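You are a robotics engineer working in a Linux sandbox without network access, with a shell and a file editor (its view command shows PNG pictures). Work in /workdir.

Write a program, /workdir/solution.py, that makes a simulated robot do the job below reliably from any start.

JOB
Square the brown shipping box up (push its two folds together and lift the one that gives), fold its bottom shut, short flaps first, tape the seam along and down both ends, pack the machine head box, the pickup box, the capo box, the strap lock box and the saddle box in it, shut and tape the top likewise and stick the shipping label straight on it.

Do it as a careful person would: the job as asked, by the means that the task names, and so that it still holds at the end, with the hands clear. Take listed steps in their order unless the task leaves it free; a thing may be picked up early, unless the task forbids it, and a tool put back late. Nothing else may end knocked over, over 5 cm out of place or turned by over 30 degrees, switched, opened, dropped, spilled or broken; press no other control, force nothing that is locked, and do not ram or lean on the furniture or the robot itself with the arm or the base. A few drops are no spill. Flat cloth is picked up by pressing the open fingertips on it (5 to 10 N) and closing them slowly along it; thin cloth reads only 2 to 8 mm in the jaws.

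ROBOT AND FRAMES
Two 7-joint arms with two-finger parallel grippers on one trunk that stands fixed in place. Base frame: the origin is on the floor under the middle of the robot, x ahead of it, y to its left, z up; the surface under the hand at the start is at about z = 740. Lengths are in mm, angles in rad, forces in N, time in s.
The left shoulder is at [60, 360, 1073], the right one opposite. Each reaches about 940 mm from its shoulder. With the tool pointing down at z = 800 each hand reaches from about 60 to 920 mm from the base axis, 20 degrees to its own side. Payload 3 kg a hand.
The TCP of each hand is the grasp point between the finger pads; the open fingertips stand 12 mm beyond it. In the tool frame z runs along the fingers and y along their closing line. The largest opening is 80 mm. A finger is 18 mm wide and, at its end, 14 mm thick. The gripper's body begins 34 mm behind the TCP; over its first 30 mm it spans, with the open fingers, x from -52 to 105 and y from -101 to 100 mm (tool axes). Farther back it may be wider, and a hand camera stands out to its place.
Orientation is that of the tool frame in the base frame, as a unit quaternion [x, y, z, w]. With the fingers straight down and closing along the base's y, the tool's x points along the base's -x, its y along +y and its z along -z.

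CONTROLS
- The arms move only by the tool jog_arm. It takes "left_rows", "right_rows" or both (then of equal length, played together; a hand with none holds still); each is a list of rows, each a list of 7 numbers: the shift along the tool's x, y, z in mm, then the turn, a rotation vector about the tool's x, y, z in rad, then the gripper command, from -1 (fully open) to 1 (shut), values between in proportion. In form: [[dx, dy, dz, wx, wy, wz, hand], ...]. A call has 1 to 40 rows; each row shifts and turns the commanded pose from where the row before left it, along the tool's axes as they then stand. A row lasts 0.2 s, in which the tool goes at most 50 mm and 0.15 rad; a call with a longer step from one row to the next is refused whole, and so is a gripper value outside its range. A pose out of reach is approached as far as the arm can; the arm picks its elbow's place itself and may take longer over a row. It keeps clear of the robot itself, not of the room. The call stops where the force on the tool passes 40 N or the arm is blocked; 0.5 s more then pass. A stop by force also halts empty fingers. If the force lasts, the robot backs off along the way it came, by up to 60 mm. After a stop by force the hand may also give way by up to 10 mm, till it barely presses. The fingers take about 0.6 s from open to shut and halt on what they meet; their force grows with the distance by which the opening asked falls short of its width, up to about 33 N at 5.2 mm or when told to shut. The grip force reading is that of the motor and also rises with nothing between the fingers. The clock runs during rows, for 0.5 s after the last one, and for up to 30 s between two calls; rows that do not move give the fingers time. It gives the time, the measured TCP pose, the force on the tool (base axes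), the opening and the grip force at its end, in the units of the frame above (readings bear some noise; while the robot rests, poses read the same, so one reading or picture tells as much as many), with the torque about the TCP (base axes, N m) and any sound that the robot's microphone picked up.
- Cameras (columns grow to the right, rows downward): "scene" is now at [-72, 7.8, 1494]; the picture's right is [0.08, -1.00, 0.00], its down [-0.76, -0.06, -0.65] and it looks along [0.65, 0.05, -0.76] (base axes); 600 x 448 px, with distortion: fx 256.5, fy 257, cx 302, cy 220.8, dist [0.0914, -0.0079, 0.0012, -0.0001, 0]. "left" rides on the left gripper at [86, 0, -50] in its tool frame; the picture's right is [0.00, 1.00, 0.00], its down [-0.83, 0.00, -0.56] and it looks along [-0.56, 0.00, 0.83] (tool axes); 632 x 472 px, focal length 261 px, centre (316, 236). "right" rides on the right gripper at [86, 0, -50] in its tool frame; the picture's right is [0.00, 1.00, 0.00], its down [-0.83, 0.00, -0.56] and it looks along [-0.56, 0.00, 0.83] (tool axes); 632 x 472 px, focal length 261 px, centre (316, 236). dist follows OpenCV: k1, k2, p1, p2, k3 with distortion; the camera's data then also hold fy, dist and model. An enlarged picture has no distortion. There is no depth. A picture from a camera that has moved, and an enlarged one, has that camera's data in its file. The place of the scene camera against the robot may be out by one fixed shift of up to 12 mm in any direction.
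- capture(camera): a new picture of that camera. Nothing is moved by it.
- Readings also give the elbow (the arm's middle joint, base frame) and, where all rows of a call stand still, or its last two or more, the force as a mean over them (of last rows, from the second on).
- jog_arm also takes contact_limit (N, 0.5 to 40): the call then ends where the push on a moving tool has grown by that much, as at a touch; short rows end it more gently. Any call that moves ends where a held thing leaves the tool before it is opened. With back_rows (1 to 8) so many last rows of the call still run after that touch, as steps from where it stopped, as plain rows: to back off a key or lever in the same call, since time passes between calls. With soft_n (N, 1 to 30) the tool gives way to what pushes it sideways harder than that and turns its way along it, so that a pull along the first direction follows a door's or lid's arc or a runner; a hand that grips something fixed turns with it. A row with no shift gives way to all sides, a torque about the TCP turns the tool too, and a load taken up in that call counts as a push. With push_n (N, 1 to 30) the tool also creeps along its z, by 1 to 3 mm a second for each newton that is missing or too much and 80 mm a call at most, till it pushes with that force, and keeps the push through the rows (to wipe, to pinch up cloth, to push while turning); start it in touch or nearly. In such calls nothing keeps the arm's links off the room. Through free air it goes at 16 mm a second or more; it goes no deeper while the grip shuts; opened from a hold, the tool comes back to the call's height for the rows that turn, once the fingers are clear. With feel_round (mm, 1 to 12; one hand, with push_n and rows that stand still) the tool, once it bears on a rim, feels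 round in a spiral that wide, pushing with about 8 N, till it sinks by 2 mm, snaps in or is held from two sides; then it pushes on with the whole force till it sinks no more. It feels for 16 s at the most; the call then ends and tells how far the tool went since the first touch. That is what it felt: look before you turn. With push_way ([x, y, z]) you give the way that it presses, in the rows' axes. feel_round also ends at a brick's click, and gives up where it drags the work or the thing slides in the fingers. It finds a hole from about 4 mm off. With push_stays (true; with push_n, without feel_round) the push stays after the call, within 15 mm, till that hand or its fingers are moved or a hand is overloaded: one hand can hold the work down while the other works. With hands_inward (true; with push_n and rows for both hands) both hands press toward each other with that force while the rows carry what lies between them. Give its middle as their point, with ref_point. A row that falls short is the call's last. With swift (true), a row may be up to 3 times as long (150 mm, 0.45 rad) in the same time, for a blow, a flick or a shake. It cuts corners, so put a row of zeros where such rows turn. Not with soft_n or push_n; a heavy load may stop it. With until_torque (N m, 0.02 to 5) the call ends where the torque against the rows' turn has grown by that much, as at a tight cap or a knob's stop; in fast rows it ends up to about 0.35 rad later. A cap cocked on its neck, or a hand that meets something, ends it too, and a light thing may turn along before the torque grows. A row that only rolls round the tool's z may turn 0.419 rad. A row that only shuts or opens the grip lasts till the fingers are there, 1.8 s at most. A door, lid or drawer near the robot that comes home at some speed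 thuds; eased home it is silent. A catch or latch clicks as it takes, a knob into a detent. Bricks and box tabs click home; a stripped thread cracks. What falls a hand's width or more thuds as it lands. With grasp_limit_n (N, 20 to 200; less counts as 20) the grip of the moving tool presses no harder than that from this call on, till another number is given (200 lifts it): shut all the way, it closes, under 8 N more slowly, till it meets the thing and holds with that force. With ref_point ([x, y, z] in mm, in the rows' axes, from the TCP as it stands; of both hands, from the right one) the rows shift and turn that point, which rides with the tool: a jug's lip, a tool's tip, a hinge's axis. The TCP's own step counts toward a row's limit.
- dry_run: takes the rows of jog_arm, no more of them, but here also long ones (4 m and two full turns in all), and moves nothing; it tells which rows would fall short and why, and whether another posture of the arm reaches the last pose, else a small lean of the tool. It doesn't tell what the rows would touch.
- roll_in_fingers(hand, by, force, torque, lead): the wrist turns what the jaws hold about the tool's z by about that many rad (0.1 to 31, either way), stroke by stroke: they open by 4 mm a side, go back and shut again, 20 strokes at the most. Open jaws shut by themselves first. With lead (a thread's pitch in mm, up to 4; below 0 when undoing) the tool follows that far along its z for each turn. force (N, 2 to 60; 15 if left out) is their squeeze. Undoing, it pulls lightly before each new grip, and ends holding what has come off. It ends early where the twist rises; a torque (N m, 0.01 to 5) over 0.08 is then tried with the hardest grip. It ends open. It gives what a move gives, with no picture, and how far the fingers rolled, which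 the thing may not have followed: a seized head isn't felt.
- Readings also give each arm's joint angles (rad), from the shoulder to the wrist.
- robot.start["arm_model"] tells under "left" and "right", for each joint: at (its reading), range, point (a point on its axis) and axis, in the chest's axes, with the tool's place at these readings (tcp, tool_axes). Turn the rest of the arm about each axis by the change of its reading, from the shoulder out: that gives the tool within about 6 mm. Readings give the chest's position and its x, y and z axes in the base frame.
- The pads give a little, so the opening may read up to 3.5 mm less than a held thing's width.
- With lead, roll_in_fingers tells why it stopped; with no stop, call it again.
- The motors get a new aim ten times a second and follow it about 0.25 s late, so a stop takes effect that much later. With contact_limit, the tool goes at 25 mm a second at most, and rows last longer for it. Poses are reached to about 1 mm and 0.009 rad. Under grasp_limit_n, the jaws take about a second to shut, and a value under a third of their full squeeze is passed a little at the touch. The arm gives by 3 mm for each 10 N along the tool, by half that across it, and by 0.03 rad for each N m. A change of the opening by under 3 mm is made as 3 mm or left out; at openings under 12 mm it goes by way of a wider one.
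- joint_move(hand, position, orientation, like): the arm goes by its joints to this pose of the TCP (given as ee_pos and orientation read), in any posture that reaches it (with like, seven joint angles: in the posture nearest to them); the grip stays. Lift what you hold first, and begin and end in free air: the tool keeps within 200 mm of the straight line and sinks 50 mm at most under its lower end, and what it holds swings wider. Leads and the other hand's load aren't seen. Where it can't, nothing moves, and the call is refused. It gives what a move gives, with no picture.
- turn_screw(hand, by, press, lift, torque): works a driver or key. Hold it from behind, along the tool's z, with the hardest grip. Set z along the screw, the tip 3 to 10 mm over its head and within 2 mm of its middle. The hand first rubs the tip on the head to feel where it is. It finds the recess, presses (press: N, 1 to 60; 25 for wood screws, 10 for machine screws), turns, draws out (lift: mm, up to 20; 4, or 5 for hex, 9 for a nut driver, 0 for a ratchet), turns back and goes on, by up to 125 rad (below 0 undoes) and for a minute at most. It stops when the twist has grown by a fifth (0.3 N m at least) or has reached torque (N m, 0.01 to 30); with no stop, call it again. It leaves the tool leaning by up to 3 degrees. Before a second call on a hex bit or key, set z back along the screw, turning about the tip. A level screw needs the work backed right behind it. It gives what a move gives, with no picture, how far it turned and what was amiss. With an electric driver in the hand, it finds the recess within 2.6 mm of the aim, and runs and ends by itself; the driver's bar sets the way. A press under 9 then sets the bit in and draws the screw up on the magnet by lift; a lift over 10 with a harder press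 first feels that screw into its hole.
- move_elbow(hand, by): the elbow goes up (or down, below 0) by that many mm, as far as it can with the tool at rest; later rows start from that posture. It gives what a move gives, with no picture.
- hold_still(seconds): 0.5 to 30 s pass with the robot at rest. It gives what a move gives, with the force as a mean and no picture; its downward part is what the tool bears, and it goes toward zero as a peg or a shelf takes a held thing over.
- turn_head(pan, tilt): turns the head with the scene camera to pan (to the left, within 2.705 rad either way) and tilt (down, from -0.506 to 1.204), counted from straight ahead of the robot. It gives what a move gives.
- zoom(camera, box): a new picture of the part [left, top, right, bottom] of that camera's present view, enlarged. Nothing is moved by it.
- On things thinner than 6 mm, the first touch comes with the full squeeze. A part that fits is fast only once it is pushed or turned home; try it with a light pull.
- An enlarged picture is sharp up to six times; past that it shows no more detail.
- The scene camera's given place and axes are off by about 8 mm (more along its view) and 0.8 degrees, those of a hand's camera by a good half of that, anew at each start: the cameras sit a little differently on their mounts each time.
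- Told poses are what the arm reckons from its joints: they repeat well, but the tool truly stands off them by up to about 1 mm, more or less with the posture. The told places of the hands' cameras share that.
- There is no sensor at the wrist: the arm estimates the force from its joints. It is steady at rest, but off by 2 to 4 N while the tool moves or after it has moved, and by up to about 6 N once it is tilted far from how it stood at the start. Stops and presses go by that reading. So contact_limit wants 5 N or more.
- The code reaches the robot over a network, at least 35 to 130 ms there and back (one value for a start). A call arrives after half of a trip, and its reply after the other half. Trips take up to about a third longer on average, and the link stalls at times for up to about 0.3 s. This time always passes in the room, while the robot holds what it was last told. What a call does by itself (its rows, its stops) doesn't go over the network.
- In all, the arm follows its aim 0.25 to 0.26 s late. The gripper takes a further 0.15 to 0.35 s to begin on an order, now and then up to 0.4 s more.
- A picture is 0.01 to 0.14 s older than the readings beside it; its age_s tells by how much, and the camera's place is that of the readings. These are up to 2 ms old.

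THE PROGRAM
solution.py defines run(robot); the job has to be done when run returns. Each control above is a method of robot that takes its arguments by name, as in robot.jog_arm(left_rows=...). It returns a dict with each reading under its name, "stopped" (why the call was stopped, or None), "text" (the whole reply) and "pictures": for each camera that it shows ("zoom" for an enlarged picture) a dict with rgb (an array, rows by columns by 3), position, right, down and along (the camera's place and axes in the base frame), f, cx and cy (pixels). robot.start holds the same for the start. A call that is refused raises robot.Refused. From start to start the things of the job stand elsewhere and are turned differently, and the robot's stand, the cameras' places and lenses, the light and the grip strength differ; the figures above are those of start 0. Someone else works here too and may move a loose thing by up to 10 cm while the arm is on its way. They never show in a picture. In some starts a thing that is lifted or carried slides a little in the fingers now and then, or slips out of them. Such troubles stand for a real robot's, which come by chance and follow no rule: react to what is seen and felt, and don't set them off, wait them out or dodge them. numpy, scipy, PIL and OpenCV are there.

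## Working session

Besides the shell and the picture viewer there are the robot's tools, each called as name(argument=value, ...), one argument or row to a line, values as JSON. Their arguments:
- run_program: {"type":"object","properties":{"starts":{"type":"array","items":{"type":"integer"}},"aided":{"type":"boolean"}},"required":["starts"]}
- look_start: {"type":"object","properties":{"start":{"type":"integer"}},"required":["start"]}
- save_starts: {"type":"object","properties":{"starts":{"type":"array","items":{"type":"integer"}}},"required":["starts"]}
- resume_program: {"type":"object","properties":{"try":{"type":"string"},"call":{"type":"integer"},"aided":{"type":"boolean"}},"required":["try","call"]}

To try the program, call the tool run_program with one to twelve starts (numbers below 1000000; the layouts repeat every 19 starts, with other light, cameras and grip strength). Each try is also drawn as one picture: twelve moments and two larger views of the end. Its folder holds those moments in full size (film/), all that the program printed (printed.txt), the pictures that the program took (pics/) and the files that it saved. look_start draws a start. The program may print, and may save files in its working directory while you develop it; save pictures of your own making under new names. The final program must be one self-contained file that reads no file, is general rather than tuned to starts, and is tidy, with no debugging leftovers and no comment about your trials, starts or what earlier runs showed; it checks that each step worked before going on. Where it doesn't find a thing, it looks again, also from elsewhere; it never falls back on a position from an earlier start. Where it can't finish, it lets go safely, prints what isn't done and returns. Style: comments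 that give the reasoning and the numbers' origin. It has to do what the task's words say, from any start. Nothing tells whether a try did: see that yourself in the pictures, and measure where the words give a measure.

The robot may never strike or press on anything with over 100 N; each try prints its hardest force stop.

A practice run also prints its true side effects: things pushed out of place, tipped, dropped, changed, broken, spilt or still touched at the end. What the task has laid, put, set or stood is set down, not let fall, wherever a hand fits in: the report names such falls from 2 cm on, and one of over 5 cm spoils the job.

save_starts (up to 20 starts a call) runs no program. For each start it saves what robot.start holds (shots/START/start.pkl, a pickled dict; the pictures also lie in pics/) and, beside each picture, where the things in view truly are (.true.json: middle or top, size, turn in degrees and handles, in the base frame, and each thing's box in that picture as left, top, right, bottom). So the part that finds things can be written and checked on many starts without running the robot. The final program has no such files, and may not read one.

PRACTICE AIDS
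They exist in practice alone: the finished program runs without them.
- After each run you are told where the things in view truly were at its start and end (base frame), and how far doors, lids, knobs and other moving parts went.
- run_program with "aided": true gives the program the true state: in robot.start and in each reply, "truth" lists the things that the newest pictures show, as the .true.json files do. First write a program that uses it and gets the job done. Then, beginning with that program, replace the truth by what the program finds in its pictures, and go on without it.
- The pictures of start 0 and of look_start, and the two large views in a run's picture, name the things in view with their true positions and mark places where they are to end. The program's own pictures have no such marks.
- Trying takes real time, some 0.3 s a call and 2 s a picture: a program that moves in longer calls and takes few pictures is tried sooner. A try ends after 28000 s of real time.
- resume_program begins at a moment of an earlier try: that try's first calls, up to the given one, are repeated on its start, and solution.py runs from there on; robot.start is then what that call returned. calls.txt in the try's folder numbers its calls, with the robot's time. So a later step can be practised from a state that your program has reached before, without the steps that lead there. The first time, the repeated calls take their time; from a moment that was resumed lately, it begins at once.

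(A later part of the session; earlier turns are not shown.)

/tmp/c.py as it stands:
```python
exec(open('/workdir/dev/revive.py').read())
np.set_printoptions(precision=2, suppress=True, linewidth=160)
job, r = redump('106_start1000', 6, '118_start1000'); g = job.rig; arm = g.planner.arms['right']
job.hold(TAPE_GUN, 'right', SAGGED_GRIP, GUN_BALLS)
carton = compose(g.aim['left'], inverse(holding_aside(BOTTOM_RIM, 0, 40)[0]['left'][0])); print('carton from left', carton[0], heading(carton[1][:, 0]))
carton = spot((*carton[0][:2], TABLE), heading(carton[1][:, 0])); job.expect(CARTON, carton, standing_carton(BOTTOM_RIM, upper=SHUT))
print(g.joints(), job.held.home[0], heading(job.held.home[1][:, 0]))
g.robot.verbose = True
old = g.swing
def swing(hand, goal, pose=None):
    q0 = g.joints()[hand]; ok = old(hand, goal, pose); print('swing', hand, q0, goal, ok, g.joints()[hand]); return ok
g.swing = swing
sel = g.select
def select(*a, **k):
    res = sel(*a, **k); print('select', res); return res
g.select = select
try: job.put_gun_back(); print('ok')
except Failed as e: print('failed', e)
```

run_program(
  starts=[1019,1018],
  aided=true,
)

```text
start 1019: the program crashed; ended at 406 s after 241 calls; force stops 0; side effects: post gun is still touched; picture: runs/123_start1019/film.png
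truly, at the start (base frame, mm): brown shipping box middle [372.0, 176.0, 742.0], turned -91.0 degrees; machine head box middle [415.0, 397.0, 759.0], turned -90.0 degrees; brown shipping box inside top [327.0, 177.0, 829.0], turned -91.0 degrees; pickup box middle [320.0, 425.0, 758.0], turned 25.0 degrees; capo box middle [485.0, 365.0, 754.0], turned 77.0 degrees; strap lock box middle [664.0, 444.0, 755.0], turned 172.0 degrees; saddle box middle [632.0, 67.0, 752.0], turned 167.0 degrees; shipping label middle [584.0, -415.0, 815.0], turned -74.0 degrees; brown shipping box back wall middle [369.0, 4.0, 752.0], turned to 178.0 degrees (shut 90.0, open 0.0); brown shipping box back top flap middle [463.0, 3.0, 752.0], turned to 0.0 degrees (shut 90.0, open 0.0); brown shipping box back bottom flap middle [275.0, 6.0, 752.0], turned to 0.0 degrees (shut 90.0, open 0.0); brown shipping box front top flap middle [466.0, 174.0, 742.0], turned to 0.0 degrees (shut 90.0, open 0.0); brown shipping box left wall middle [373.0, 205.0, 749.0], turned to 2.0 degrees (shut 90.0, open 0.0); brown shipping box left top flap middle [463.0, 204.0, 749.0], turned to 0.0 degrees (shut 90.0, open 0.0); brown shipping box front bottom flap middle [278.0, 178.0, 742.0], turned to 0.0 degrees (shut 90.0, open 0.0); brown shipping box left bottom flap middle [282.0, 207.0, 749.0], turned to 0.0 degrees (shut 90.0, open 0.0)
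truly, at the end (base frame, mm): brown shipping box middle [444.0, 8.0, 877.0], turned -37.0 degrees; machine head box middle [415.0, 397.0, 759.0], turned -90.0 degrees; brown shipping box inside top [497.0, 78.0, 922.0], turned -37.0 degrees; pickup box middle [320.0, 425.0, 758.0], turned 25.0 degrees; capo box middle [485.0, 365.0, 754.0], turned 77.0 degrees; strap lock box middle [664.0, 444.0, 755.0], turned 172.0 degrees; saddle box middle [620.0, 339.0, 752.0], turned -180.0 degrees; shipping label middle [584.0, -415.0, 815.0], turned -74.0 degrees; red tape gun middle [576.0, 18.0, 1086.0], turned -35.0 degrees; brown shipping box left bottom flap middle [439.0, 121.0, 924.0], turned to 90.0 degrees (shut 90.0, open 0.0); brown shipping box front bottom flap middle [471.0, 43.0, 928.0], turned to 90.3 degrees (shut 90.0, open 0.0); brown shipping box back bottom flap middle [525.0, 112.0, 928.0], turned to 90.3 degrees (shut 90.0, open 0.0); brown shipping box left wall middle [405.0, 148.0, 877.0], turned to 89.4 degrees (shut 90.0, open 0.0); brown shipping box back wall middle [551.0, 147.0, 877.0], turned to 90.6 degrees (shut 90.0, open 0.0); brown shipping box left top flap middle [404.0, 149.0, 787.0], turned to -1.1 degrees (shut 90.0, open 0.0); brown shipping box front top flap middle [445.0, 9.0, 783.0], turned to 0.9 degrees (shut 90.0, open 0.0)
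truly, parts that move: brown shipping box back wall turns from 90 (shut) to 0 (open) degrees: 178 at the start, 79.6 to 178 on the way, 90.6 at the end; brown shipping box back top flap turns from 90 (shut) to 0 (open) degrees: 0 at the start, -0.2 to 1.7 on the way, 1.4 at the end; brown shipping box back bottom flap turns from 90 (shut) to 0 (open) degrees: 0 at the start, -8.1 to 90.3 on the way, 90.3 at the end; brown shipping box front top flap turns from 90 (shut) to 0 (open) degrees: 0 at the start, 0 to 1.5 on the way, 0.9 at the end; brown shipping box left wall turns from 90 (shut) to 0 (open) degrees: 2 at the start, 2 to 100.4 on the way, 89.4 at the end; brown shipping box left top flap turns from 90 (shut) to 0 (open) degrees: 0 at the start, -1.2 to 0 on the way, -1.1 at the end; brown shipping box front bottom flap turns from 90 (shut) to 0 (open) degrees: 0 at the start, 0 to 90.3 on the way, 90.3 at the end; brown shipping box left bottom flap turns from 90 (shut) to 0 (open) degrees: 0 at the start, 0 to 91.2 on the way, 90 at the end
0.2 (0.95) cart [-0.5 -0.3] 0.2 (1.00) leaf 784 98 -75.6 (0.97) tape [ 0.2 -0.7] 0.1 (0.89) labe [ 1.6 -1.1] 0.7 (0.78) mach [-1.7 -0.2] 0.6 (0.73) pick [ 0.7 -2.4] 0.5 (0.68) capo [-1.1 -1.1] 0.9 (0.80) stra [ 0.8 -1.7] -0.8 (0.92) sadd [0.4 1.2] 0.3 (0.74)
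Traceback (most recent call last):
  File "solution.py", line 2701, in run
    try: _run(robot)
         ~~~~^^^^^^^
  File "solution.py", line 2688, in run
    if not job.do(*step): say('FAILED step', i); break
           ~~~~~~^^^^^^^
  File "solution.py", line 2433, in do
    step(*arguments)
    ~~~~^^^^^^^^^^^^
  File "solution.py", line 2156, in tape_seam
    self.run_gun(rim)
    ~~~~~~~~~~~~^^^^^
  File "solution.py", line 2211, in run_gun
    over, down, *_ = plans[rig.ready(plans, {}, [CARTON], stay=["right"])]
                           ~~~~~~~~~^^^^^^^^^^^^^^^^^^^^^^^^^^^^^^^^^^^^^
  File "solution.py", line 2695, in dumping
    pickle.dump(dict(state(JOB), carton=L['carton'], grip=L['grip'], hold=L['hold'], rim=L['rim']), open('mid_%04d.pkl' % g.robot.n, 'wb'))
                     ~~~~~^^^^^
  File "solution.py", line 2655, in state
    return plain(dict(n=g.robot.n, things=dict(job.things), wall=g.room.wall, front=g.room.front, aim=g.aim, jaws=g.jaws, load={h: g.planner.arms[h].load for h in HANDS}, layout=LAYOUT,
  File "solution.py", line 2569, in plain
    if isinstance(x, dict): return {k: plain(v) for k, v in x.items()}
                                       ~~~~~^^^
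  File "solution.py", line 2569, in plain
    if isinstance(x, dict): return {k: plain(v) for k, v in x.items()}
                                       ~~~~~^^^
  File "solution.py", line 2570, in plain
    if isinstance(x, (list, tuple)): return type(x)(plain(v) for v in x)
                                            ~~~~~~~^^^^^^^^^^^^^^^^^^^^^
TypeError: Held.__new__() missing 4 required positional arguments: 'hand', 'grip', 'home', and 'side'

start 1018: the program crashed; ended at 701 s after 394 calls; force stops 3, the hardest at 49 N; side effects: post gun is still touched; picture: runs/123_start1018/film.png
truly, at the start (base frame, mm): brown shipping box middle [418.0, 205.0, 742.0], turned -65.0 degrees; machine head box middle [504.0, 436.0, 759.0], turned -84.0 degrees; brown shipping box inside top [378.0, 186.0, 829.0], turned -65.0 degrees; pickup box middle [370.0, 399.0, 758.0], turned 35.0 degrees; capo box middle [705.0, 399.0, 754.0], turned 84.0 degrees; strap lock box middle [655.0, 276.0, 755.0], turned -50.0 degrees; saddle box middle [691.0, -63.0, 752.0], turned 75.0 degrees; shipping label middle [489.0, -379.0, 815.0], turned -111.0 degrees; brown shipping box back top flap middle [577.0, 90.0, 752.0], turned to 0.0 degrees (shut 90.0, open 0.0); brown shipping box back wall middle [492.0, 49.0, 752.0], turned to 178.0 degrees (shut 90.0, open 0.0); red tape gun middle [516.0, -208.0, 769.0], turned 5.0 degrees; brown shipping box left top flap middle [488.0, 270.0, 749.0], turned to 0.0 degrees (shut 90.0, open 0.0); brown shipping box left wall middle [406.0, 231.0, 749.0], turned to 2.0 degrees (shut 90.0, open 0.0); shipping box leaflet middle [868.0, 75.0, 873.0], turned -97.0 degrees; brown shipping box back bottom flap middle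 [407.0, 9.0, 752.0], turned to 0.0 degrees (shut 90.0, open 0.0); brown shipping box front top flap middle [504.0, 245.0, 742.0], turned to 0.0 degrees (shut 90.0, open 0.0)
truly, at the end (base frame, mm): brown shipping box middle [443.0, -13.0, 877.0], turned -40.0 degrees; machine head box middle [504.0, 436.0, 759.0], turned -84.0 degrees; brown shipping box inside top [500.0, 55.0, 922.0], turned -40.0 degrees; pickup box middle [388.0, 479.0, 758.0], turned 34.0 degrees; capo box middle [705.0, 399.0, 754.0], turned 84.0 degrees; strap lock box middle [655.0, 276.0, 755.0], turned -50.0 degrees; saddle box middle [600.0, 399.0, 752.0], turned -90.0 degrees; shipping label middle [489.0, -379.0, 815.0], turned -111.0 degrees; red tape gun middle [576.0, -8.0, 1086.0], turned -40.0 degrees; brown shipping box left bottom flap middle [444.0, 101.0, 924.0], turned to 90.0 degrees (shut 90.0, open 0.0); brown shipping box front bottom flap middle [471.0, 21.0, 928.0], turned to 90.3 degrees (shut 90.0, open 0.0); brown shipping box back bottom flap middle [529.0, 88.0, 928.0], turned to 90.3 degrees (shut 90.0, open 0.0); brown shipping box left wall middle [410.0, 130.0, 877.0], turned to 89.7 degrees (shut 90.0, open 0.0); brown shipping box back wall middle [557.0, 122.0, 877.0], turned to 90.3 degrees (shut 90.0, open 0.0); brown shipping box left top flap middle [410.0, 130.0, 787.0], turned to -1.2 degrees (shut 90.0, open 0.0); brown shipping box front top flap middle [444.0, -12.0, 783.0], turned to 0.8 degrees (shut 90.0, open 0.0)
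truly, parts that move: brown shipping box back top flap turns from 90 (shut) to 0 (open) degrees: 0 at the start, -0.8 to 2.2 on the way, 1.7 at the end; brown shipping box back wall turns from 90 (shut) to 0 (open) degrees: 178 at the start, 83 to 178 on the way, 90.3 at the end; brown shipping box left top flap turns from 90 (shut) to 0 (open) degrees: 0 at the start, -1.2 to 0 on the way, -1.2 at the end; brown shipping box left wall turns from 90 (shut) to 0 (open) degrees: 2 at the start, 2 to 97 on the way, 89.7 at the end; brown shipping box back bottom flap turns from 90 (shut) to 0 (open) degrees: 0 at the start, -9.8 to 90.3 on the way, 90.3 at the end; brown shipping box front top flap turns from 90 (shut) to 0 (open) degrees: 0 at the start, -0.4 to 1.3 on the way, 0.8 at the end; brown shipping box left bottom flap turns from 90 (shut) to 0 (open) degrees: 0 at the start, -0.6 to 90.8 on the way, 90 at the end; brown shipping box front bottom flap turns from 90 (shut) to 0 (open) degrees: 0 at the start, -0.2 to 90.3 on the way, 90.3 at the end
e from after the stop); the commanded pose is now the measured one.
#233 Could not set it square: stopped in row 5 (left hand): the force on the tool passed its limit at 42 N (the readings are from after the stop); the commanded pose is now the measured one.
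Traceback (most recent call last):
  File "solution.py", line 2701, in run
    try: _run(robot)
         ~~~~^^^^^^^
  File "solution.py", line 2688, in run
    if not job.do(*step): say('FAILED step', i); break
           ~~~~~~^^^^^^^
  File "solution.py", line 2433, in do
    step(*arguments)
    ~~~~^^^^^^^^^^^^
  File "solution.py", line 2156, in tape_seam
    self.run_gun(rim)
    ~~~~~~~~~~~~^^^^^
  File "solution.py", line 2211, in run_gun
    over, down, *_ = plans[rig.ready(plans, {}, [CARTON], stay=["right"])]
                           ~~~~~~~~~^^^^^^^^^^^^^^^^^^^^^^^^^^^^^^^^^^^^^
  File "solution.py", line 2695, in dumping
    pickle.dump(dict(state(JOB), carton=L['carton'], grip=L['grip'], hold=L['hold'], rim=L['rim']), open('mid_%04d.pkl' % g.robot.n, 'wb'))
                     ~~~~~^^^^^
  File "solution.py", line 2655, in state
    return plain(dict(n=g.robot.n, things=dict(job.things), wall=g.room.wall, front=g.room.front, aim=g.aim, jaws=g.jaws, load={h: g.planner.arms[h].load for h in HANDS}, layout=LAYOUT,
  File "solution.py", line 2569, in plain
    if isinstance(x, dict): return {k: plain(v) for k, v in x.items()}
                                       ~~~~~^^^
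  File "solution.py", line 2569, in plain
    if isinstance(x, dict): return {k: plain(v) for k, v in x.items()}
                                       ~~~~~^^^
  File "solution.py", line 2570, in plain
    if isinstance(x, (list, tuple)): return type(x)(plain(v) for v in x)
                                            ~~~~~~~^^^^^^^^^^^^^^^^^^^^^
TypeError: Held.__new__() missing 4 required positional arguments: 'hand', 'grip', 'home', and 'side'
```

```bash
cd /workdir && cat runs/123_start1018/printed.txt | head -8 | cut -c1-260; grep -n "== step" runs/123_start1018/trace.txt; awk '/== step 3/,/== step 5/' runs/123_start1018/trace.txt | cut -c1-210 | head -90
```

```text
survey benc 652 44 0.1 (0.94) cart [-0.1 -1. ] -0.4 (0.99) leaf 775 88 -96.9 (0.97) tape [-1.7 -1.5] 0.0 (0.89) labe [-0.1 -3.1] -0.3 (0.92) mach [-0.9  1.4] 0.1 (0.90) pick [-1.1 -0.9] -1.0 (0.82) capo [0.3 0.7] 0.3 (0.87) stra [-0.7 -0.6] 0.7 (0.93) sadd [1.
#160 Could not set it square: stopped in row 5 (left hand): the force on the tool passed its limit at 49 N (the readings are from after the stop); the commanded pose is now the measured one.
#196 Could not set it square: stopped in row 5 (left hand): the force on the tool passed its limit at 44 N (the readings are from after the stop); the commanded pose is now the measured one.
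#233 Could not set it square: stopped in row 5 (left hand): the force on the tool passed its limit at 42 N (the readings are from after the stop); the commanded pose is now the measured one.
Traceback (most recent call last):
1:== step 0 at call 0, clock 0, real 0: find the things
20:== step 1 at call 43, clock 58, real 86: make room
46:== step 2 at call 81, clock 177, real 333: open the flat carton
57:== step 3 at call 110, clock 224, real 405: stand it bottom up
70:== step 4 at call 144, clock 273, real 480: set it square
139:== step 5 at call 302, clock 535, real 851: fold its bottom shut
165:== step 6 at call 343, clock 608, real 986: tape its bottom
== step 3 at call 110, clock 224, real 405: stand it bottom up
   plan (0, 30, 0, 1) 0.8
   elbow #126 {'hand': 'right', 'by': -7.736828321031908} [-0.304, 0.717, 1.232, 2.723, -2.512, 1.267, 0.862] [301.1, -354.1, 1293.0] [3.9, -2.9, 0.4]
   247 #127 if not stay or not JOB.held: retur r F[ 4.  -2.9  0.4] d[-0.  -0.1 -0. ] T0.07 w60.0
   look #130 carton slr share 0.89 of 3867 moved [-1.4  1.5] -0.2  ERR [ 0.3 -0.7] 0.3 BOX [431.0, 176.0, 742.0] y-64.0 t0 lw:28.3 rw:28.3 2s
   250 #131 move(chain([before, grasp]), step= r F[ 2.  -2.5  3.2] d[ 0.4 -0.2 -0.7] T0.10 w60.0
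   251 #132 if not take({"right": BOARD}):     r F[ 4.  -2.3  3.3] d[ 0.3 -0.3 -0.5] T0.10 w3.3
   256 #133 move(turned, step=20, turn=0.08)   r F[ 1.7  0.1 -0.4] d[ 0.  -0.2 -0.2] T0.04 w3.3
   257 #134 move(stood, step=5)                r F[ 3.3 -0.9  2.9] d[0.1 0.3 1.9] T0.80 w3.3
   260 #135 grip({"right": 30})                r F[ 2.7 -0.2  2.1] d[0.4 0.7 1.6] T0.26 w30.3
   260 #136 move(away)                         r F[2.5 1.1 0.2] d[0.3 0.6 0.4] T-0.07 w30.3
   look #139 carton UNSEEN ['scene', 'left', 'right']
   look #144 carton s share 0.93 of 1611 moved [15.6 14.3] 25.1 [22.8] ERR [ 1.4 -2. ] -0.8 BOX [459.0, 213.0, 877.0] y-70.0 t90 lw:23 2s
== step 4 at call 144, clock 273, real 480: set it square
   look #149 pickup box s share 0.62 of 330 moved [-61.5 -54.5] -1.9  ERR [-0.1 -0.5] -0.1  1s
   plan (1, 1) 1.5
   291 #156 if not stay or not JOB.held: retur l F[ 1.4 -0.8  0.2] d[ 0.2 -0.4 -0.1] T0.25 w50.1 | r F[ 2.9 -0.5 -0.2] d[-0.2 -1.2  0.3] T0.24 w50.4
   look #159 carton slr share 0.85 of 4037 moved [ 2.7 -0.6] 0.1  ERR [-1.3 -1.4] -0.8 BOX [459.0, 213.0, 877.0] y-70.0 t90 lw:23 rw:23 3s
   NOTE #160 jog_arm ['stopped in row 5 (left hand): the force on the tool passed its limit at 49 N (the readings are from after the stop); the commanded pose is now the measured one']
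   294 #160 move(chain([over, down]), step=25) l F[0.5 0.1 5.6] d[0. 0. 0.] T-0.02 w50.1 | r F[ 3.6 -1.3  0.1] d[0. 0. 0.] T0.39 w50.4
Could not set it square: stopped in row 5 (left hand): the force on the tool passed its limit at 49 N (the readings are from after the stop); the commanded pose is now the measured one.
   298 #162 self.grip({hand: min(80, self.open r F[ 2.9 -1.5  1.8] d[0.  0.8 0. ] T0.35 w70.5
   300 #163 self.move({hand: [shifted(self.aim r F[ 3.7 -0.8 -0.8] d[-0.6  0.8 -0.6] T0.35 w70.5
   301 #164 self.grip({hand: min(80, self.open l F[ 0.  -0.4  0.8] d[-0.4  0.4  0.8] T0.05 w70.2
   302 #165 self.move({hand: [shifted(self.aim l F[0.7 0.  0. ] d[-0.9  0.9  0.6] T0.22 w70.2
   plan (1, 1) 1.5
   328 #181 if not stay or not JOB.held: retur l F[ 0.3 -1.6 -0.4] d[-0.7  0.4  0.5] T0.33 w49.8 | r F[ 1.9  1.1 -0.2] d[-0.2  0.3  0.6] T0.07 w50.4
   look #184 carton UNSEEN ['scene', 'left', 'right']
   look #189 carton s share 0.60 of 1513 moved [-2.6 -5.7] -2.6  ERR [-0.9 -2.2] -3.7 BOX [462.0, 214.0, 877.0] y-68.0 t90 lw:27.5 3s
   plan (1, 1) 1.5
   look #195 carton UNSEEN ['scene', 'left', 'right']
   NOTE #196 jog_arm ['stopped in row 5 (left hand): the force on the tool passed its limit at 44 N (the readings are from after the stop); the commanded pose is now the measured one']
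   355 #196 move(chain([over, down]), step=25) l F[ 1.  -0.9  6. ] d[0. 0. 0.] T-0.11 w49.8 | r F[2.5 1.1 0.9] d[0. 0. 0.] T0.07 w50.4
Could not set it square: stopped in row 5 (left hand): the force on the tool passed its limit at 44 N (the readings are from after the stop); the commanded pose is now the measured one.
   358 #198 self.grip({hand: min(80, self.open r F[1.6 0.9 0.6] d[-0.1 -1.  -0.3] T0.02 w70.2
   359 #199 self.move({hand: [shifted(self.aim r F[ 3.2 -0.4  0.1] d[-0.4 -1.2  0. ] T0.20 w70.5
   361 #200 self.grip({hand: min(80, self.open l F[ 0.7 -0.3  0.7] d[-0.2 -0.2  0.5] T0.13 w69.9
   362 #201 self.move({hand: [shifted(self.aim l F[ 0.5 -0.8 -0.9] d[-0.6 -0.7  0.3] T0.28 w69.9
   plan (1, 1) 1.5
   388 #216 if not stay or not JOB.held: retur l F[ 0.8 -0.1 -0.2] d[-0.3  0.1  0.6] T0.08 w49.8 | r F[ 1.7  0.3 -0.2] d[-0.3  0.1  0.6] T0.05 w50.4
   look #219 carton UNSEEN ['scene', 'left', 'right']
   look #224 carton UNSEEN ['scene']
   look #225 carton s share 0.50 of 1445 moved [10.5 30.4] -9.1  ERR [-1.5  1.1] -3.6 BOX [464.0, 209.0, 877.0] y-62.0 t90 lw:29 3s
   plan (1, 1) 1.5
   elbow #229 {'hand': 'right', 'by': -4.216855866982087} [-0.11, 0.675, 1.073, 1.452, -0.6, 1.365, -1.527] [295.0, -313.0, 1295.0] [3.0, -1.0, -0.2]
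   look #232 carton UNSEEN ['scene', 'left', 'right']
   NOTE #233 jog_arm ['stopped in row 5 (left hand): the force on the tool passed its limit at 42 N (the readings are from after the stop); the commanded pose is now the measured one']
   419 #233 move(chain([over, down]), step=25) l F[ 0.  -1.4  5.8] d[0. 0. 0.] T0.32 w49.8 | r F[2.4 0.1 0.4] d[0. 0. 0.] T0.29 w50.4
Could not set it square: stopped in row 5 (left hand): the force on the tool passed its limit at 42 N (the readings are from after the stop); the commanded pose is now the measured one.
   423 #235 self.grip({hand: min(80, self.open r F[0.2 0.  0.9] d[0.7 0.  0.3] T0.27 w70.2
   424 #236 self.move({hand: [shifted(self.aim r F[ 2.2 -0.6  1.6] d[1.1 0.3 0.4] T0.23 w70.5
   426 #237 self.grip({hand: min(80, self.open l F[ 0.  -0.2  2.6] d[-0.3  0.4  0.5] T0.15 w69.9
   428 #238 self.move({hand: [shifted(self.aim l F[-0.8  1.  -0.3] d[ 0.9 -0.7  0. ] T0.06 w69.9
   plan (1, 1) 1.5
   elbow #253 {'hand': 'right', 'by': -3.3931751949542104} [-0.11, 0.677, 1.075, 1.447, -0.597, 1.368, -1.531] [295.0, -313.0, 1294.9] [1.6, 0.7, 0.4]
   453 #254 if not stay or not JOB.held: retur l F[-0.1 -0.4  0.1] d[ 0.  -0.  -0.4] T0.14 w49.8 | r F[1.5 0.5 0.4] d[-0.1 -0.5  0.2] T0.20 w50.4
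   look #257 carton UNSEEN ['scene', 'left', 'right']
   look #262 carton UNSEEN ['scene']
   look #263 carton UNSEEN ['scene']
   look #264 carton UNSEEN ['scene']
   plan (0, 25) 1.5
   look #268 carton UNSEEN ['left']
   look #269 carton UNSEEN ['left']
   look #270 carton UNSEEN ['left']
   plan (0, 25) 1.5
   posture off by 0.13
   look #277 carton UNSEEN ['right']
   look #278 carton UNSEEN ['right']
   look #279 carton UNSEEN ['right']
   plan (0, 25) 1.5
   look #285 carton l share 0.60 of 977 moved [ 3.5 17.6] -7.7  ERR [ 3.8 -3.6] -2.5 BOX [466.0, 204.0, 877.0] y-61.0 t90 lw:31.5 3s
   look #286 carton l share 0.60 of 977 moved [-62.7  -6.7] 14.9  ERR [ 3.8 -3.6] -2.5 BOX [466.0, 204.0, 877.0] y-61.0 t90 lw:31.5 3s
   plan (1, 1) 1.5
   elbow #290 {'hand': 'right', 'by': -3.1441235628606137} [-0.07, 0.702, 1.052, 1.396, -0.604, 1.388, -1.534] [300.0, -304.9, 1287.9] [2.0, -1.1, 0.6]
   look #293 carton UNSEEN ['scene', 'left', 'right']
   521 #294 move(chain([over, down]), step=25) l F[ 0.  -0.5  1. ] d[ 0.1 -0.3  0. ] T0.34 w49.8 | r F[ 0.7 -0.6 -2.5] d[-0.5 -0.4 -2.4] T0.21 w50.4
   523 #295 if not take({"left": BOARD, "right l F[-0.3 -0.5 -0.9] d[-0.1  0.1 -0.2] T0.30 w3.3 | r F[ 4.1 -0.8 -0.3] d[ 0.2 -0.6 -0.1] T0.19 w3.3
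   532 #296 move(racked, step=20, turn=0.1)    l F[ 0.1  0.1 -0.4] d[ 1.1  0.2 -0.7] T0.18 w3.3 | r F[ 3.5  1.  -1.4] d[-0.5 -0.5 -0.3] T0.21 w3.3
   532 #297 move(stood)                        l F[ 0.1 -0.2  0.3] d[ 0.8 -0.4  0. ] T0.19 w3.3 | r F[ 2.2 -0.4  0.7] d[-0.8 -0.9 -0.2] T0.29 w3.3
   534 #298 grip({"left": 40, "right": 40})    l F[ 0.7 -0.3  0.2] d[ 0.8 -0.3  0. ] T0.17 w40.5 | r F[ 2.4 -0.1 -0.4] d[-0.7 -0.9 -0.2] T0.29 w40.5
   535 #299 move(away)                         l F[ 1.  -0.5 -0.2] d[ 1.   0.3 -0.1] T0.21 w40.5 | r F[ 2.5 -0.9 -1.3] d[-0.2 -1.5  0.4] T0.25 w40.5
   look #302 carton slr share 0.91 of 4128 moved [0.7 1.9] -0.1 [90.2] ERR [-0.7 -0. ] 0.1 BOX [436.0, -15.0, 877.0] y-40.0 t90 lw:90.2 rw:90.2 3s
== step 5 at call 302, clock 535, real 851: fold its bottom shut
```

```bash
cd /workdir && awk '/== step 6/,0' runs/123_start1019/trace.txt | cut -c1-190; ls dev
```

```text
== step 6 at call 193, clock 331, real 768: tape its bottom
   plan () 0.6
   posture off by 0.12
   elbow #208 {'hand': 'right', 'by': 2.4752969462576857} [-0.927, -0.562, 1.433, 2.63, -2.546, -0.353, 0.389] [30.0, -184.2, 1346.9] [0.5, -0.8, -0.7]
   356 #209 if not stay or not JOB.held: retur r F[ 0.5 -0.7 -0.7] d[ 0.5  0.1 -0.3] T-0.06 w50.4
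   look #212 tape gun slr share 0.82 of 1852 moved [ 0.1 -0.8] -0.2  ERR [-0.3 -0.1] -0.0  2s
   358 #213 move(chain([over, near]))          r F[-0.4 -0.8 -0.7] d[ 0.2 -0.   0.3] T-0.20 w50.4
   360 #214 move(down, contact_limit=12)       r F[-2.4  0.3  4.1] d[-0.2 -0.2  1.5] T0.17 w50.4
   361 #215 if not take({"right": HANDLE_WIDTH r F[-2.3 -0.6  2.4] d[ 0.3 -0.1  1.3] T0.23 w21.8
   364 #216 move(lift, step=20)                r F[-0.9 -0.3 -5.4] d[ 0.1 -0.9 -0.1] T0.02 w22.0
   plan (0, 40) 0.4
   posture off by 0.13
   elbow #221 {'hand': 'right', 'by': -15.255582909755958} [-0.894, 1.56, 1.478, 1.89, -1.18, 0.304, 0.089] [322.1, -554.9, 1068.1] [-1.1, -0.9, -7.3]
   look #225 carton sl share 0.83 of 1769 moved [-0.5  0.2] 0.2  ERR [ 0.3 -0.8] 0.1 BOX [444.0, 8.0, 877.0] y-37.0 t90 bbf:43.1 fbf:43.1 lbf:87.6 lw:89.1 rbf:87.6 rw:89.1 2s
   held #228 tape gun shift [-0.5 -0.  -0.4] turn [ 0. -0.  0.] ERR [-0.7 -0.2 -0.4]
   elbow #229 {'hand': 'right', 'by': -6.66829481926743} [-0.895, 1.56, 1.478, 1.892, -1.18, 0.302, 0.091] [321.9, -554.9, 1069.0] [0.1, -2.1, -6.7]
   elbow #230 {'hand': 'right', 'by': -6.66829481926743} [-0.895, 1.56, 1.478, 1.892, -1.18, 0.302, 0.091] [321.9, -554.9, 1069.0] [0.1, -2.2, -6.6]
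   386 #231 move(chain([over, down]), step=12, l F[ 0.5  0.9 24. ] d[0.5 0.5 8.3] T0.01 w78.4 | r F[ 0.1 -1.8 -7.3] d[-0.6 -0.6  0.2] T-0.23 w22.0
   NOTE #232 jog_arm ['heard: rip']
   389 #232 seated, near = opening("right"), a l F[ 0.1  0.8 23.9] d[0.5 0.5 8.3] T0.02 w78.4 | r F[ 5.  -5.5 -5.2] d[ 1.5 -3.6  0.8] T-1.21 w22.2
   NOTE #233 jog_arm ['heard: rip']
   390 #233 seated, near = opening("right"), a l F[-0.4  1.3 24.2] d[0.5 0.5 8.3] T0.02 w78.4 | r F[ 4.7 -5.3 -8.9] d[ 0.7 -2.  -0.1] T-1.14 w22.4
   NOTE #234 jog_arm ['heard: rip']
   392 #234 seated, near = opening("right"), a l F[ 0.3  1.  23.5] d[0.4 0.5 8.3] T0.02 w78.4 | r F[ 3.3 -5.2 -6.6] d[ 1.  -2.8 -0.4] T-0.98 w22.4
   399 #235 go(4, 5)                           l F[ 0.1  0.6 23.8] d[0.4 0.4 8.3] T-0.00 w78.5 | r F[ 0.4 -1.9 -6.9] d[-0.6 -0.  -0.7] T-0.09 w22.0
   400 #236 carton = shifted(carton, (4 + TOP_ l F[-0.1  1.  23.8] d[0.4 0.4 8.3] T-0.01 w78.5 | r F[ 0.3 -2.8 -7.4] d[-0.9  0.1  0. ] T-0.07 w22.0
   401 #237 carton = shifted(carton, (4 + TOP_ l F[ 0.   0.9 23.7] d[0.4 0.4 8.3] T-0.01 w78.5 | r F[ 0.  -2.2 -7. ] d[-0.3  0.1 -0.5] T-0.09 w22.0
   NOTE #238 jog_arm ['heard: rip']
   402 #238 carton = shifted(carton, (4 + TOP_ l F[ 0.1  0.9 23.6] d[0.4 0.4 8.3] T-0.01 w78.5 | r F[ 1.1 -2.5  0.5] d[-0.8  0.4  1.7] T-0.07 w22.0
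   403 #239 carton = shifted(carton, (4 + TOP_ l F[ 0.7  0.9 23.4] d[0.4 0.4 8.3] T-0.01 w78.5 | r F[ 1.4 -2.5  4.7] d[-1.3  0.6  3.2] T0.06 w22.0
   NOTE #240 jog_arm ['heard: rip']
   405 #240 top = [go(5, 6) and "snap" not in  l F[ 0.8  0.3 23.4] d[0.4 0.4 8.3] T-0.02 w78.5 | r F[ 1.1 -2.2  1.9] d[-0.7 -0.4  3.2] T-0.18 w22.0
   406 #241 move({"left": over["left"]}, step= l F[-0.3  0.6 -1.8] d[-0.7 -0.1  0.7] T-0.13 w79.7
brief.sh
c.py
data.py
ed.py
ends.py
faces.py
fake.py
farend.py
hand.py
last.sh
layout_truth.json
layouts.py
logs.py
looks.py
mont.py
ortho.py
own.py
peel_base.py
peel_new.py
pics.py
replay.py
revive.py
slips.py
smoke.py
study.py
survey_rec.py
tape_base.py
taped.py
third.py
truth.py
vis.py
world.py
```

```bash
cd /workdir && cat dev/replay.py | cut -c1-300; cat dev/c.py | cut -c1-200; sed -n '/^def standing_up(/,/^def folding(/p' src/f_moves.py; sed -n '/^def squaring(/,/^def standing_up/p' src/f_moves.py
```

```text
"""offline replay of a run's own solution.py against its log: python3 dev/replay.py run start upto [patch.py]; saves the calls' arguments in /tmp/rep_startS/args.pkl"""
import sys, os, runpy, shutil, pickle, glob
os.environ['OMP_NUM_THREADS'] = os.environ['OPENBLAS_NUM_THREADS'] = '1'
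run, start, upto = map(int, sys.argv[1:4]); src = '/workdir/runs/%03d_start%d' % (run, start)
d = '/tmp/rep_start%d' % start; shutil.rmtree(d, ignore_errors=True); os.makedirs(d); shutil.copy(src + '/solution.py', d); os.chdir(d)
G = runpy.run_path('solution.py')['run'].__globals__; G['SAVE'] = False
log = G['read_log']((run, start)); ARGS = []
class Done(BaseException): pass
class Robot:
    class Refused(Exception): pass
    start = pickle.load(open(src + '/step_00.pkl', 'rb'))['start']; n = 0; last = start
    def __getattr__(s, name):
        def call(**kw):
            s.n += 1
            if s.n > upto or s.n not in log: raise Done
            was, r = log.pop(s.n); assert was == name, (s.n, was, name); r = G['unpack'](r)
            ARGS.append((s.n, name, kw, {k: v for k, v in s.last.items() if 'joint' in k}, r if isinstance(r, str) else {k: v for k, v in r.items() if k not in ('pictures', 'truth')}))
            if isinstance(r, str): raise s.Refused(r)
            if 'left_joint angles' in r: s.last = r
            return r
        return call
if len(sys.argv) > 4: exec(open(sys.argv[4]).read(), G)
try: G['run'](Robot())
except Done: pass
finally: pickle.dump(ARGS, open('args.pkl', 'wb'))
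import sys
sys.argv=['x']; __name__='m'
exec(open('/workdir/dev/fake.py').read())
def setup(n, rim, pose=None):
    robot = Fake(n); job = Job(robot); job.sight.survey()
    for k in GOODS: del job.things[k]
    job.things[CARTON] = (pose or spot((515, 45, TABLE), -46), standing_carton(rim)); return job
def standing_up(shear, nearer, pitch, yaw, side):
    """Takes the lying carton by its upper long flap and stands it on its top flaps, where it lay or a little nearer.

    The hand is pitched where its body, 100 to either side, would otherwise meet the bench.
    """
    high = BOARD + 2 * HALF_SHORT * sin(shear)
    start = np.array([HALF_LONG + 2 * HALF_SHORT * cos(shear), -WALL / 2, high])
    end = np.array([HALF_LONG + 2 * HALF_SHORT * cos(shear), HALF_SHORT * sin(shear) - nearer, BOTTOM_RIM + 0.5])
    # 20 mm deep on the flap, and towards the carton's centre of mass.
    grip = (np.array([-58 * cos(shear), 20 - FLAP, BOARD / 2]), rot(Z, yaw) @ frame(Y, side * X))

    def held(crease, angle):
        return compose((crease, rot(X, -angle)), grip)

    turned = []
    for angle in steps(pitch, 90, 12):
        share = (angle - pitch) / (90 - pitch)
        crease = start + (end - start) * share
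        crease[2] = BOTTOM_RIM * sin(angle) + high * cos(angle) + 10   # the lowest edge just clears the bench
        turned.append(held(crease, angle))
    grasp, stood = held(start - 0.6 * pitch * Z, pitch), held(end, 90)
    before = shifted(grasp, -55 * rot(Z, yaw) @ Y)
    return [{"right": poses} for poses in ([before], [grasp], turned, [stood], [shifted(stood, 55 * Z)])]


def overbending(rim, shear, beyond, goal, sides):
    """Holds the standing carton by both short flaps, racks it past square and sets it down square.

    The creases spring back by about half of what they were bent, so only that makes them rest square.
    """
    def pair(pose, angle, up):
        along = rot(Z, angle) @ X
        return [compose(pose, (end * (HALF_LONG * X + BOARD / 2 * np.cross(along, Z))
                               + (rim - BOARD + FLAP - 22 + up) * Z, frame(-Z, end * side * along)))
                for end, side in zip((-1, 1), sides)]

    racked = [pair(ORIGIN, angle, 6) for angle in steps(shear, beyond, 20)]
    racked += [pair(between(ORIGIN, goal, share), beyond + (90 - beyond) * share, 6) for share in steps(0, 1, 0.25)]
    return [both([pair(ORIGIN, shear, 90)]), both([pair(ORIGIN, shear, 0)]), both(racked),
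            both([pair(goal, 90, 0)]), both([pair(goal, 90, 70)])]


def on_flap(crease, out, angle, along, off=BOARD):
    """A point of a flap folded in by angle: along from its crease, and off its inner face."""
    return crease + along * (cos(angle) * Z - sin(angle) * out) + off * (cos(angle) * out + sin(angle) * Z)


def end_grip(rim, angle, side, back=0.0):
    """The right hand on the end of the near long flap, its fingers along the crease."""
    crease = np.array([HALF_LONG - 13, -HALF_SHORT, rim])
    way = on_flap(0, -Y, angle, 1, 0)
    R = frame(-cos(15) * X - sin(15) * way, side * way)
    return on_flap(crease, -Y, angle, 55, BOARD / 2) - back * R[:, 2], R


FIRST_BEND = 33


def folding_short(rim, side):
    """Folds both short flaps, then the near long one over them.

    The carton is too light to stand against a crease, so one hand always holds it: the left grips its
    flap while the right folds the other, whose body then stands before the long flaps' ends as a stop.
    The left flap is first bent in, as far as the other can pass the hand: between the long flaps it keeps
    the walls from racking under the push.
    """
    left_crease, right_crease = (np.array([end * HALF_LONG, 0, rim - BOARD]) for end in (-1, 1))
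    # At this lean the left hand fits between the upright long flaps and leaves the near one room to fold.
    leaning = frame(-sin(24) * Y - cos(24) * Z, -Y)

    def left(x, height):
        return tool_at((x, 4, rim + height), leaning, TIP_EDGE)

    def hook(angle):   # with the inner face of one open finger
        x, _, z = on_flap(left_crease, -X, angle, 72)
        return left(x + 40, z - rim)

    def push(angle, off=BOARD):
        # The fingertips only have friction when about square to the flap. They push high up on it, but at
        # most 32 in from the crease, or the hand's body meets the long flaps.
        R = frame(-slope(np.clip(angle, 6, 20)), side * Z)
        point = on_flap(right_crease, X, angle, min(80, 32 / max(sin(angle), 0.1)), off)
        return tool_at(point, R, [-side * FINGER_HALF_WIDTH, 0, TIP])

    held = left(-HALF_LONG - BOARD / 2, 52)
    bent = [compose((left_crease, rot(Y, angle)), shifted(held, -left_crease)) for angle in steps(0, FIRST_BEND, 6)]
    return [{"left": [shifted(held, 98 * Z)], "right": [push(0, 60)]},
            {"left": [held], "right": [push(0, 12)]},
            {"left": bent},
            {"right": [push(angle) for angle in steps(0, 92, 6)]},
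            {"left": [hook(angle) for angle in steps(8, 48, 8)] + [left(-2, 20), left(0, -3)]},
            {"right": [shifted(push(92), 12 * Z), shifted(push(92), 30 * Z + 75 * X), end_grip(rim, 0, side, 55)]},
            {"right": [end_grip(rim, 0, side)]},
            {"right": [end_grip(rim, angle, side) for angle in steps(0, 58, 8)]},
            {"left": [left(0, 140)]}]


def holder(rim, x, y, height, outward=-X, lean=30):
    """The left hand's open fingers on the shut flaps; it leans outward, away from the other hand."""
    R = frame(-sin(lean) * outward - cos(lean) * Z, outward)
    return tool_at((x, y, rim + BOARD + height), R, TIP_EDGE * [-1, 1, 1])


def folding_long(rim, side):
    """Hooks the far long flap while the right hand holds the near one, then presses both flat.

    The pads bear little twist, so this is done close to the holding hand. Left alone, the flaps
    spring back about half way.
    """
    def at(y, height):
        return holder(rim, 56, y, height, lean=15)

    def hook(angle, off=BOARD, up=0.0):
        _, y, z = on_flap(np.array([0, HALF_SHORT, -BOARD]), Y, angle, 75, off)
        return at(y - 40, z + up)

    return [Afresh(left=[hook(0, 16, 50)]), {"left": [hook(0, 16)]},
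            {"left": [hook(angle) for angle in steps(0, 46, 8)] + [at(0, 26)]},
            {"right": [end_grip(rim, 58, side, 55)]},
            {"left": [at(0, 8), at(0, -6)]}, {"left": [at(0, 90)]}]


def holding(rim):
    """Holds both long flaps down near the end where the taping finishes; the camera hangs beyond them.

    The arm gives by 0.4 mm for each N, so the hand bears down with about 22 N.
    """
    return [{"left": [holder(rim, -66, 0, height) for height in heights]} for heights in ([90], [10, -9])]


def holding_aside(rim, x, lean):
    """Once the tape has caught both flaps, the left hand holds the carton from the far side of the gun's way."""
    return [Afresh(left=[holder(rim, x, 100, 60, Y, lean)]),
            {"left": [holder(rim, x, 66, height, Y, lean) for height in (10, -9)]}]


# The hand on the gun's handle, 4 mm clear of the roll. The pads alone cannot bear the gun's nose; at
# this pitch the handle's end comes to lie under the hand's block.
GUN_GRIP = (np.array([-184.0, 33.0, -4.0]), rot(Y, -26) @ frame(-Z, X))
SAGGED_GRIP = compose(inverse((np.array([1.5, 0, 5.0]), rot(Y, -2.0))), GUN_GRIP)   # as measured once it is lifted
GUN_BALLS = ((0, 0, 0, 30), (-105.5, 59, 0, 62), (-46, 25, 0, 38), (-236, 33, 0, 20), (-281, 33, 0, 20))
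HANDLE_WIDTH = 22.0
# Degrees that the handle has turned for each mm by which it prises the jaws open: the pads bear over 15 mm.
PRISING = 3.6

# The gun's rakes at which only the roller meets the first wall and the second, and at which the blade meets that.
NEAR_RAKE, FAR_RAKE, CUT_RAKE = 28, -76, -39
# The leaflet shows the tape half of the way down the end walls. It is pressed on at these depths; the roller
# sinks by a few mm more as the jaws give.
TAPE_STOPS = (10, 29, 47)
# The tape sticks from about 4 N on. These overlaps make 10 N on the top, and on a wall 7 N or what the jaws bear.
NEAR_GIVE, TOP_GIVE, FAR_GIVE = 11.0, 4.0, 8.0


def taping(rim, grip):
    """Runs the gun up the carton's right end, along the seam and down its left end, and cuts the tape.

    The roller goes round the edges with a few mm to spare, as it would jam on the boards' steps.
    rake is the nose's lead over the handle.
    """
    high = rim + BOARD

    def gun(point, rake):
        return compose((np.array(point), rot(Y, rake) @ np.column_stack([-Z, X, -Y])), grip)

    def edge(end, angle, out, rake):
        return gun([end * END, 0, high] + (ROLLER + out) * slope(angle), rake)

    def wall(end, down, out, rake):
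        return gun([end * (END + ROLLER + out), 0, high - down], rake)

    def seam(x, out, rake):
        return gun([x, 0, high + ROLLER + out], rake)

    top, middle, low = TAPE_STOPS
    phases = [[wall(1, low, 40, NEAR_RAKE)],
              [wall(1, low, 6, NEAR_RAKE), wall(1, low, -NEAR_GIVE, NEAR_RAKE)],
              *([wall(1, down, -NEAR_GIVE, NEAR_RAKE)] for down in (middle, top)),
              [edge(1, 20, -3, 23), edge(1, 45, 2, 16), edge(1, 70, 4, 10), edge(1, 90, 4, 5), seam(END - 14, 4, -4)],
              [seam(END - 60, -TOP_GIVE, -4)],
              [seam(0, -TOP_GIVE, -20), seam(15 - END, -TOP_GIVE, -35), seam(4 - END, -TOP_GIVE, -40)],
              [edge(-1, 110, 0, -46), edge(-1, 135, 2, 0.8 * FAR_RAKE), edge(-1, 160, 2, 0.9 * FAR_RAKE),
               wall(-1, 5, 0, FAR_RAKE), wall(-1, top, -FAR_GIVE, FAR_RAKE)],
              *([wall(-1, down, -FAR_GIVE, FAR_RAKE)] for down in (middle, low)),
              [wall(-1, low, -7, -50), wall(-1, low, -4, CUT_RAKE)],
              [wall(-1, low, 50, CUT_RAKE)]]
    return [{"right": poses} for poses in phases]


def fetching_gun(grip):
    return [{"right": [shifted(grip, up * Z)]} for up in (130, 40, 0, 140)]


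def dragging_gun(goal, along, pitch, side):
    """Drags the gun over the mat to goal, by whatever part of its handle the hand can get at."""
    grip = (np.array([along, 33.0, -2.0]), rot(Y, pitch) @ frame(-Z, side * X))
    there = compose(goal, grip)
    return [{"right": [shifted(pose, up * Z)]}
            for pose, up in ((grip, 130), (grip, 40), (grip, 0), (there, 0), (there, 130))]


def flipping(yaw):
    """Clamps the carton's long walls between the open fingertips and turns it end over end.

    The fingertips only have friction within 8 degrees of square to the wall. So they first close pitched,
    at a yaw to the carton at which both arms reach, and it slides into line between them. They then clamp
    as near the open end as the hands' cameras allow, so that the wrists clear the bench when it is over.
    """
    low, high = 109.0, BOTTOM_RIM + BOARD
    askew = (SIDE + 56 * abs(sin(yaw))) / cos(yaw) - SIDE   # the open fingertips reach 56 to either side

    def pair(angle, gap, up, pitch=7):
        roll, pitch = rot(Y, angle), pitch * cos(angle) * abs(cos(angle))
        centre = (END * sin(angle) + max(low * cos(angle), (low - high) * cos(angle)) + up) * Z
        return [compose(spot((0, 0, 0), yaw),
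                        tool_at(centre + out * (SIDE + gap + FINGER_HALF_WIDTH * abs(sin(pitch))),
                                roll @ frame(-cos(pitch) * out - sin(pitch) * Z, -Z), TIP * Z)) for out in (Y, -Y)]

    return [both([pair(0, askew + 22, 70, 25)]), both([pair(0, askew + 10, 20, 25)]),
            both([pair(0, -1.5, 20, 25), pair(0, 5, 20, 25)]), both([pair(0, 5, 0)]), both([pair(0, -5, 0)]),
            both([pair(angle, -5, 14) for angle in steps(0, 180, 8)]), both([pair(180, -5, -1)]),
            both([pair(180, 10, -1), pair(180, 22, 50)])]


def goods_grip(box, side, pitch=0.0):
    """The hand across a small box's width, towards the end that will face the carton's wall.

    In the carton the hand has to keep 28 off the seam. So it takes a large box 45 from that end, and a small
    one 16 off its middle, which then lies on the pile whichever way round the hand is. The TCP is level with
    the box's top: only so shallow a grip keeps the wrist above the carton's flaps.
    """
    length, _, height, _ = box
    return (np.array([-side * (length / 2 - 45 if length > 90 else 16), 0, height - abs(pitch) / 8]),
            rot(Y, pitch) @ frame(-Z, side * X))


def goods_jaws(box):
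    return min(80, box.width + 30)


def picking(hand, grip, yaw=0.0):
    """Comes down on a small box, or sets it down. At a yaw, the box only swings partly into line."""
    p, R = grip[0], rot(Z, yaw) @ grip[1]
    return [{hand: [(p + by, R)]} for by in (70 * Z - 40 * R[:, 2], 30 * Z, 0 * Z, 60 * Z)]


def stowing(box, hand, end, floor, side, lean):
    """Lowers a small box into the carton: onto the pile in the middle, or towards one end (end = +-1).

    The hand only fits in with its body along the seam, and then has 11 mm of play that way, and more as
    it leans. So it leans to set a box down off the middle, leans the other way to get the shut fingers
    behind it, and shoves it to the end by opening them.
    """
    _, width, height, _ = box

    def at(lean, z, x=None):
        x = np.sign(lean) * (11 if end else -6) + 0.75 * lean if x is None else x
        return np.array([x, -28 * side, z]), frame(-slope(90 + lean), side * Y)

    down = floor + height * cos(lean) + width / 2 * abs(sin(lean))
    above = TOP_RIM + FLAP + height + 20
    phases = [[at(lean, z)] for z in (above, down + 12, down)]
    if end:
        over, low, back = floor + height + TIP + 12, floor + height + 3, lean - end * 22
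        phases += [[at(lean, over), at(0, over), at(back, over)],
                   [at(back, low + 2), at(0, low, -end * 11)], [at(0, low, end * 5)]]
    return [{hand: poses} for poses in phases + [[at(0 if end else lean, above)]]]


def fingertips(point, pitch, way=X, side=1):
    """The hand pointing along way, pitched down, with its fingers one over the other."""
    return tool_at(point, frame(cos(pitch) * way - sin(pitch) * Z, side * np.cross(Z, way)), TIP * Z)


PEELING_JAWS = (72, 60, 48, 36, 24, 12, 0)
PINCH = 19.0   # how much of the label is between the fingers


def peeling(side):
    """Bends the label's free strip up on the lower finger, pinches it and peels it up and forward off the feeder.

    At 60 degrees the hand's body clears the bench. A push along the label would shear it off its backing and
    shove it away. So the finger rises from below, and the strip's end slides a little down its face as it
    follows its arc. The jaws then shut in stages, with that finger staying where it is.
    """
    def under(angle, depth, jaws):
        end = (STRIP - LABEL_HALF[0]) * X - STRIP * slope(-angle)
        return fingertips(end + depth * slope(-60) + jaws / 2 * slope(30), 60, side=side)

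    wide, *narrower, shut = PEELING_JAWS
    low, pinched = shifted(under(0, PINCH + 7, wide), -9 * Z), shifted(under(60, PINCH, shut), 1.5 * Z)
    phases = ([shifted(low, -110 * slope(-60))], [shifted(low, -50 * slope(-60))], [low],
              [under(angle, PINCH + more, wide) for angle, more in ((15, 4.5), (33, 3), (50, 1))],
              *([under(50, PINCH + 1, jaws)] for jaws in narrower), [pinched],
              [shifted(pinched, x * X + z * Z) for x, z in ((13, 18), (40, 65), (40, 125))])
    return [{"right": poses} for poses in phases]


# As on the leaflet, the label lies lengthwise on the near flap; here it keeps 13 from the edge.
LABEL_PLACE = np.array([0, -30, TOP_RIM + BOARD])


def laying(side, lean):
    """Sets the hanging label's far edge on the carton and lowers it strip by strip, drawing back to the right.

    The glue holds on to the lower finger, so the left hand pins the far strip while the right one leaves.
    """
    def held(angles, pitch, up=0.0):
        bend = LABEL_PLACE - LABEL_HALF[0] * X + (0.4 + up) * Z + sum(STRIP * slope(a) for a in angles)
        return fingertips(bend + (STRIP - PINCH) * slope(pitch), pitch, -X, side)

    def pin(height, back=0.0):
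        return holder(TOP_RIM, -46 - back, LABEL_PLACE[1], height, lean=lean)

    hanging = (57, 59)
    laid = [held(hanging, 50), held((42, 32), 55), held((30, 0), 60), held((12, 0), 62), held((0, 0), 65, -1)]
    return [{"left": [pin(70, 110)], "right": [held(hanging, 50, 70)]},
            {"right": [held(hanging, 50, 8)]}, {"right": laid},
            {"left": [pin(40, 25), pin(10), pin(-5)]},
            {"right": [shifted(laid[-1], by) for by in (8 * X - 3 * Z, 35 * X + 3 * Z, 60 * X + 70 * Z)]},
            {"left": [pin(70)]}]


def dabbing(side):
    """Brings the open fingertips above each quarter of the label, and then just short of it."""
    def at(quarter, up):
        return tool_at(LABEL_PLACE + quarter * LABEL_HALF[0] / 2 * X + up * Z, frame(-Z, side * X), TIP * Z)

    dabs = [at(quarter, up) for quarter in (-1.5, -0.5, 0.5, 1.5) for up in (12, 4)]
    return [{"right": [pose]} for pose in (at(-1.5, 70), *dabs, at(1.5, 70))]
def squaring(offset):
    """Pushes the flat carton's folds together and lifts the right one; offset is along the folds.

    The left fingers lean outwards so that their fold cannot climb, the right ones inwards so that
    theirs does. The pushes are overlaps: the arms give, and 15 mm in all make the 17 N that open it.
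    """
    def pair(shear, left_push, right_push, up=0.0, shift=0.0):
        lean = np.interp(shear, [40, 90], [10, 40])
        # The upright carton is as high as the left wrist, so that hand leans further out and rises as it opens.
        out, lift = np.interp(shear, [45, 75], [6, 10]), np.interp(shear, [62, 80], [0, 10])
        # The rising wall meets the corners of that hand's block, and the carton shifts.
        block = [43 * slope(out) + back * slope(90 + out) + lift * Z for back in (57, 94)]
        gap = max(0, BOARD * sin(shear - 6) - 0.5,
                  *((x * sin(shear) - z * cos(shear) + BOARD) / sin(shear) for x, _, z in block))
        shift = max(shift, gap)
        fold = (np.array([shift + 2 * HALF_LONG - right_push, offset, BOARD + up]) + 2 * HALF_SHORT * slope(shear)
                + BOARD * max(sin(lean), cos(shear - 90 - lean)) * slope(lean))
        return (tool_at((shift - gap + left_push, offset, 3.4 + up + lift), frame(-slope(90 + out), -X), TIP_EDGE),
                tool_at(fold, frame(-slope(90 + lean), slope(lean)), TIP_EDGE - 7 * Z))

    start = [(2, -2), (2, 0), (2, 2), (2, 4), (3, 4), (4, 4), (5, 4), (6, 4), (6, 6), (6, 8), (6, 9), (6, 9)]
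    rise = [(a, np.interp(a, [6, 20, 45], [9, 3, 1.5])) for a in [*range(8, 20, 2), *range(20, 102, 3)]]
    # While the right finger bears down on it, the carton cannot slide back: it does so as it gets flat.
    back = [pair(a, 0, np.interp(a, [35, 45, 101], [-8, -1, -2]), shift=np.interp(a, [36, 65], [0, 42]))
            for a in range(96, 34, -4)]
    return [both([pair(2, -6, -6, 110)]), both([pair(2, -6, -6, 45)]), both([pair(2, -6, -6)]),
            both([pair(a, push, push) for a, push in start + rise]),
            both(back + [(shifted(back[-1][0], 120 * Z), shifted(back[-1][1], 60 * Z + 20 * X))])]


def standing_up(shear, nearer, pitch, yaw, side):
```

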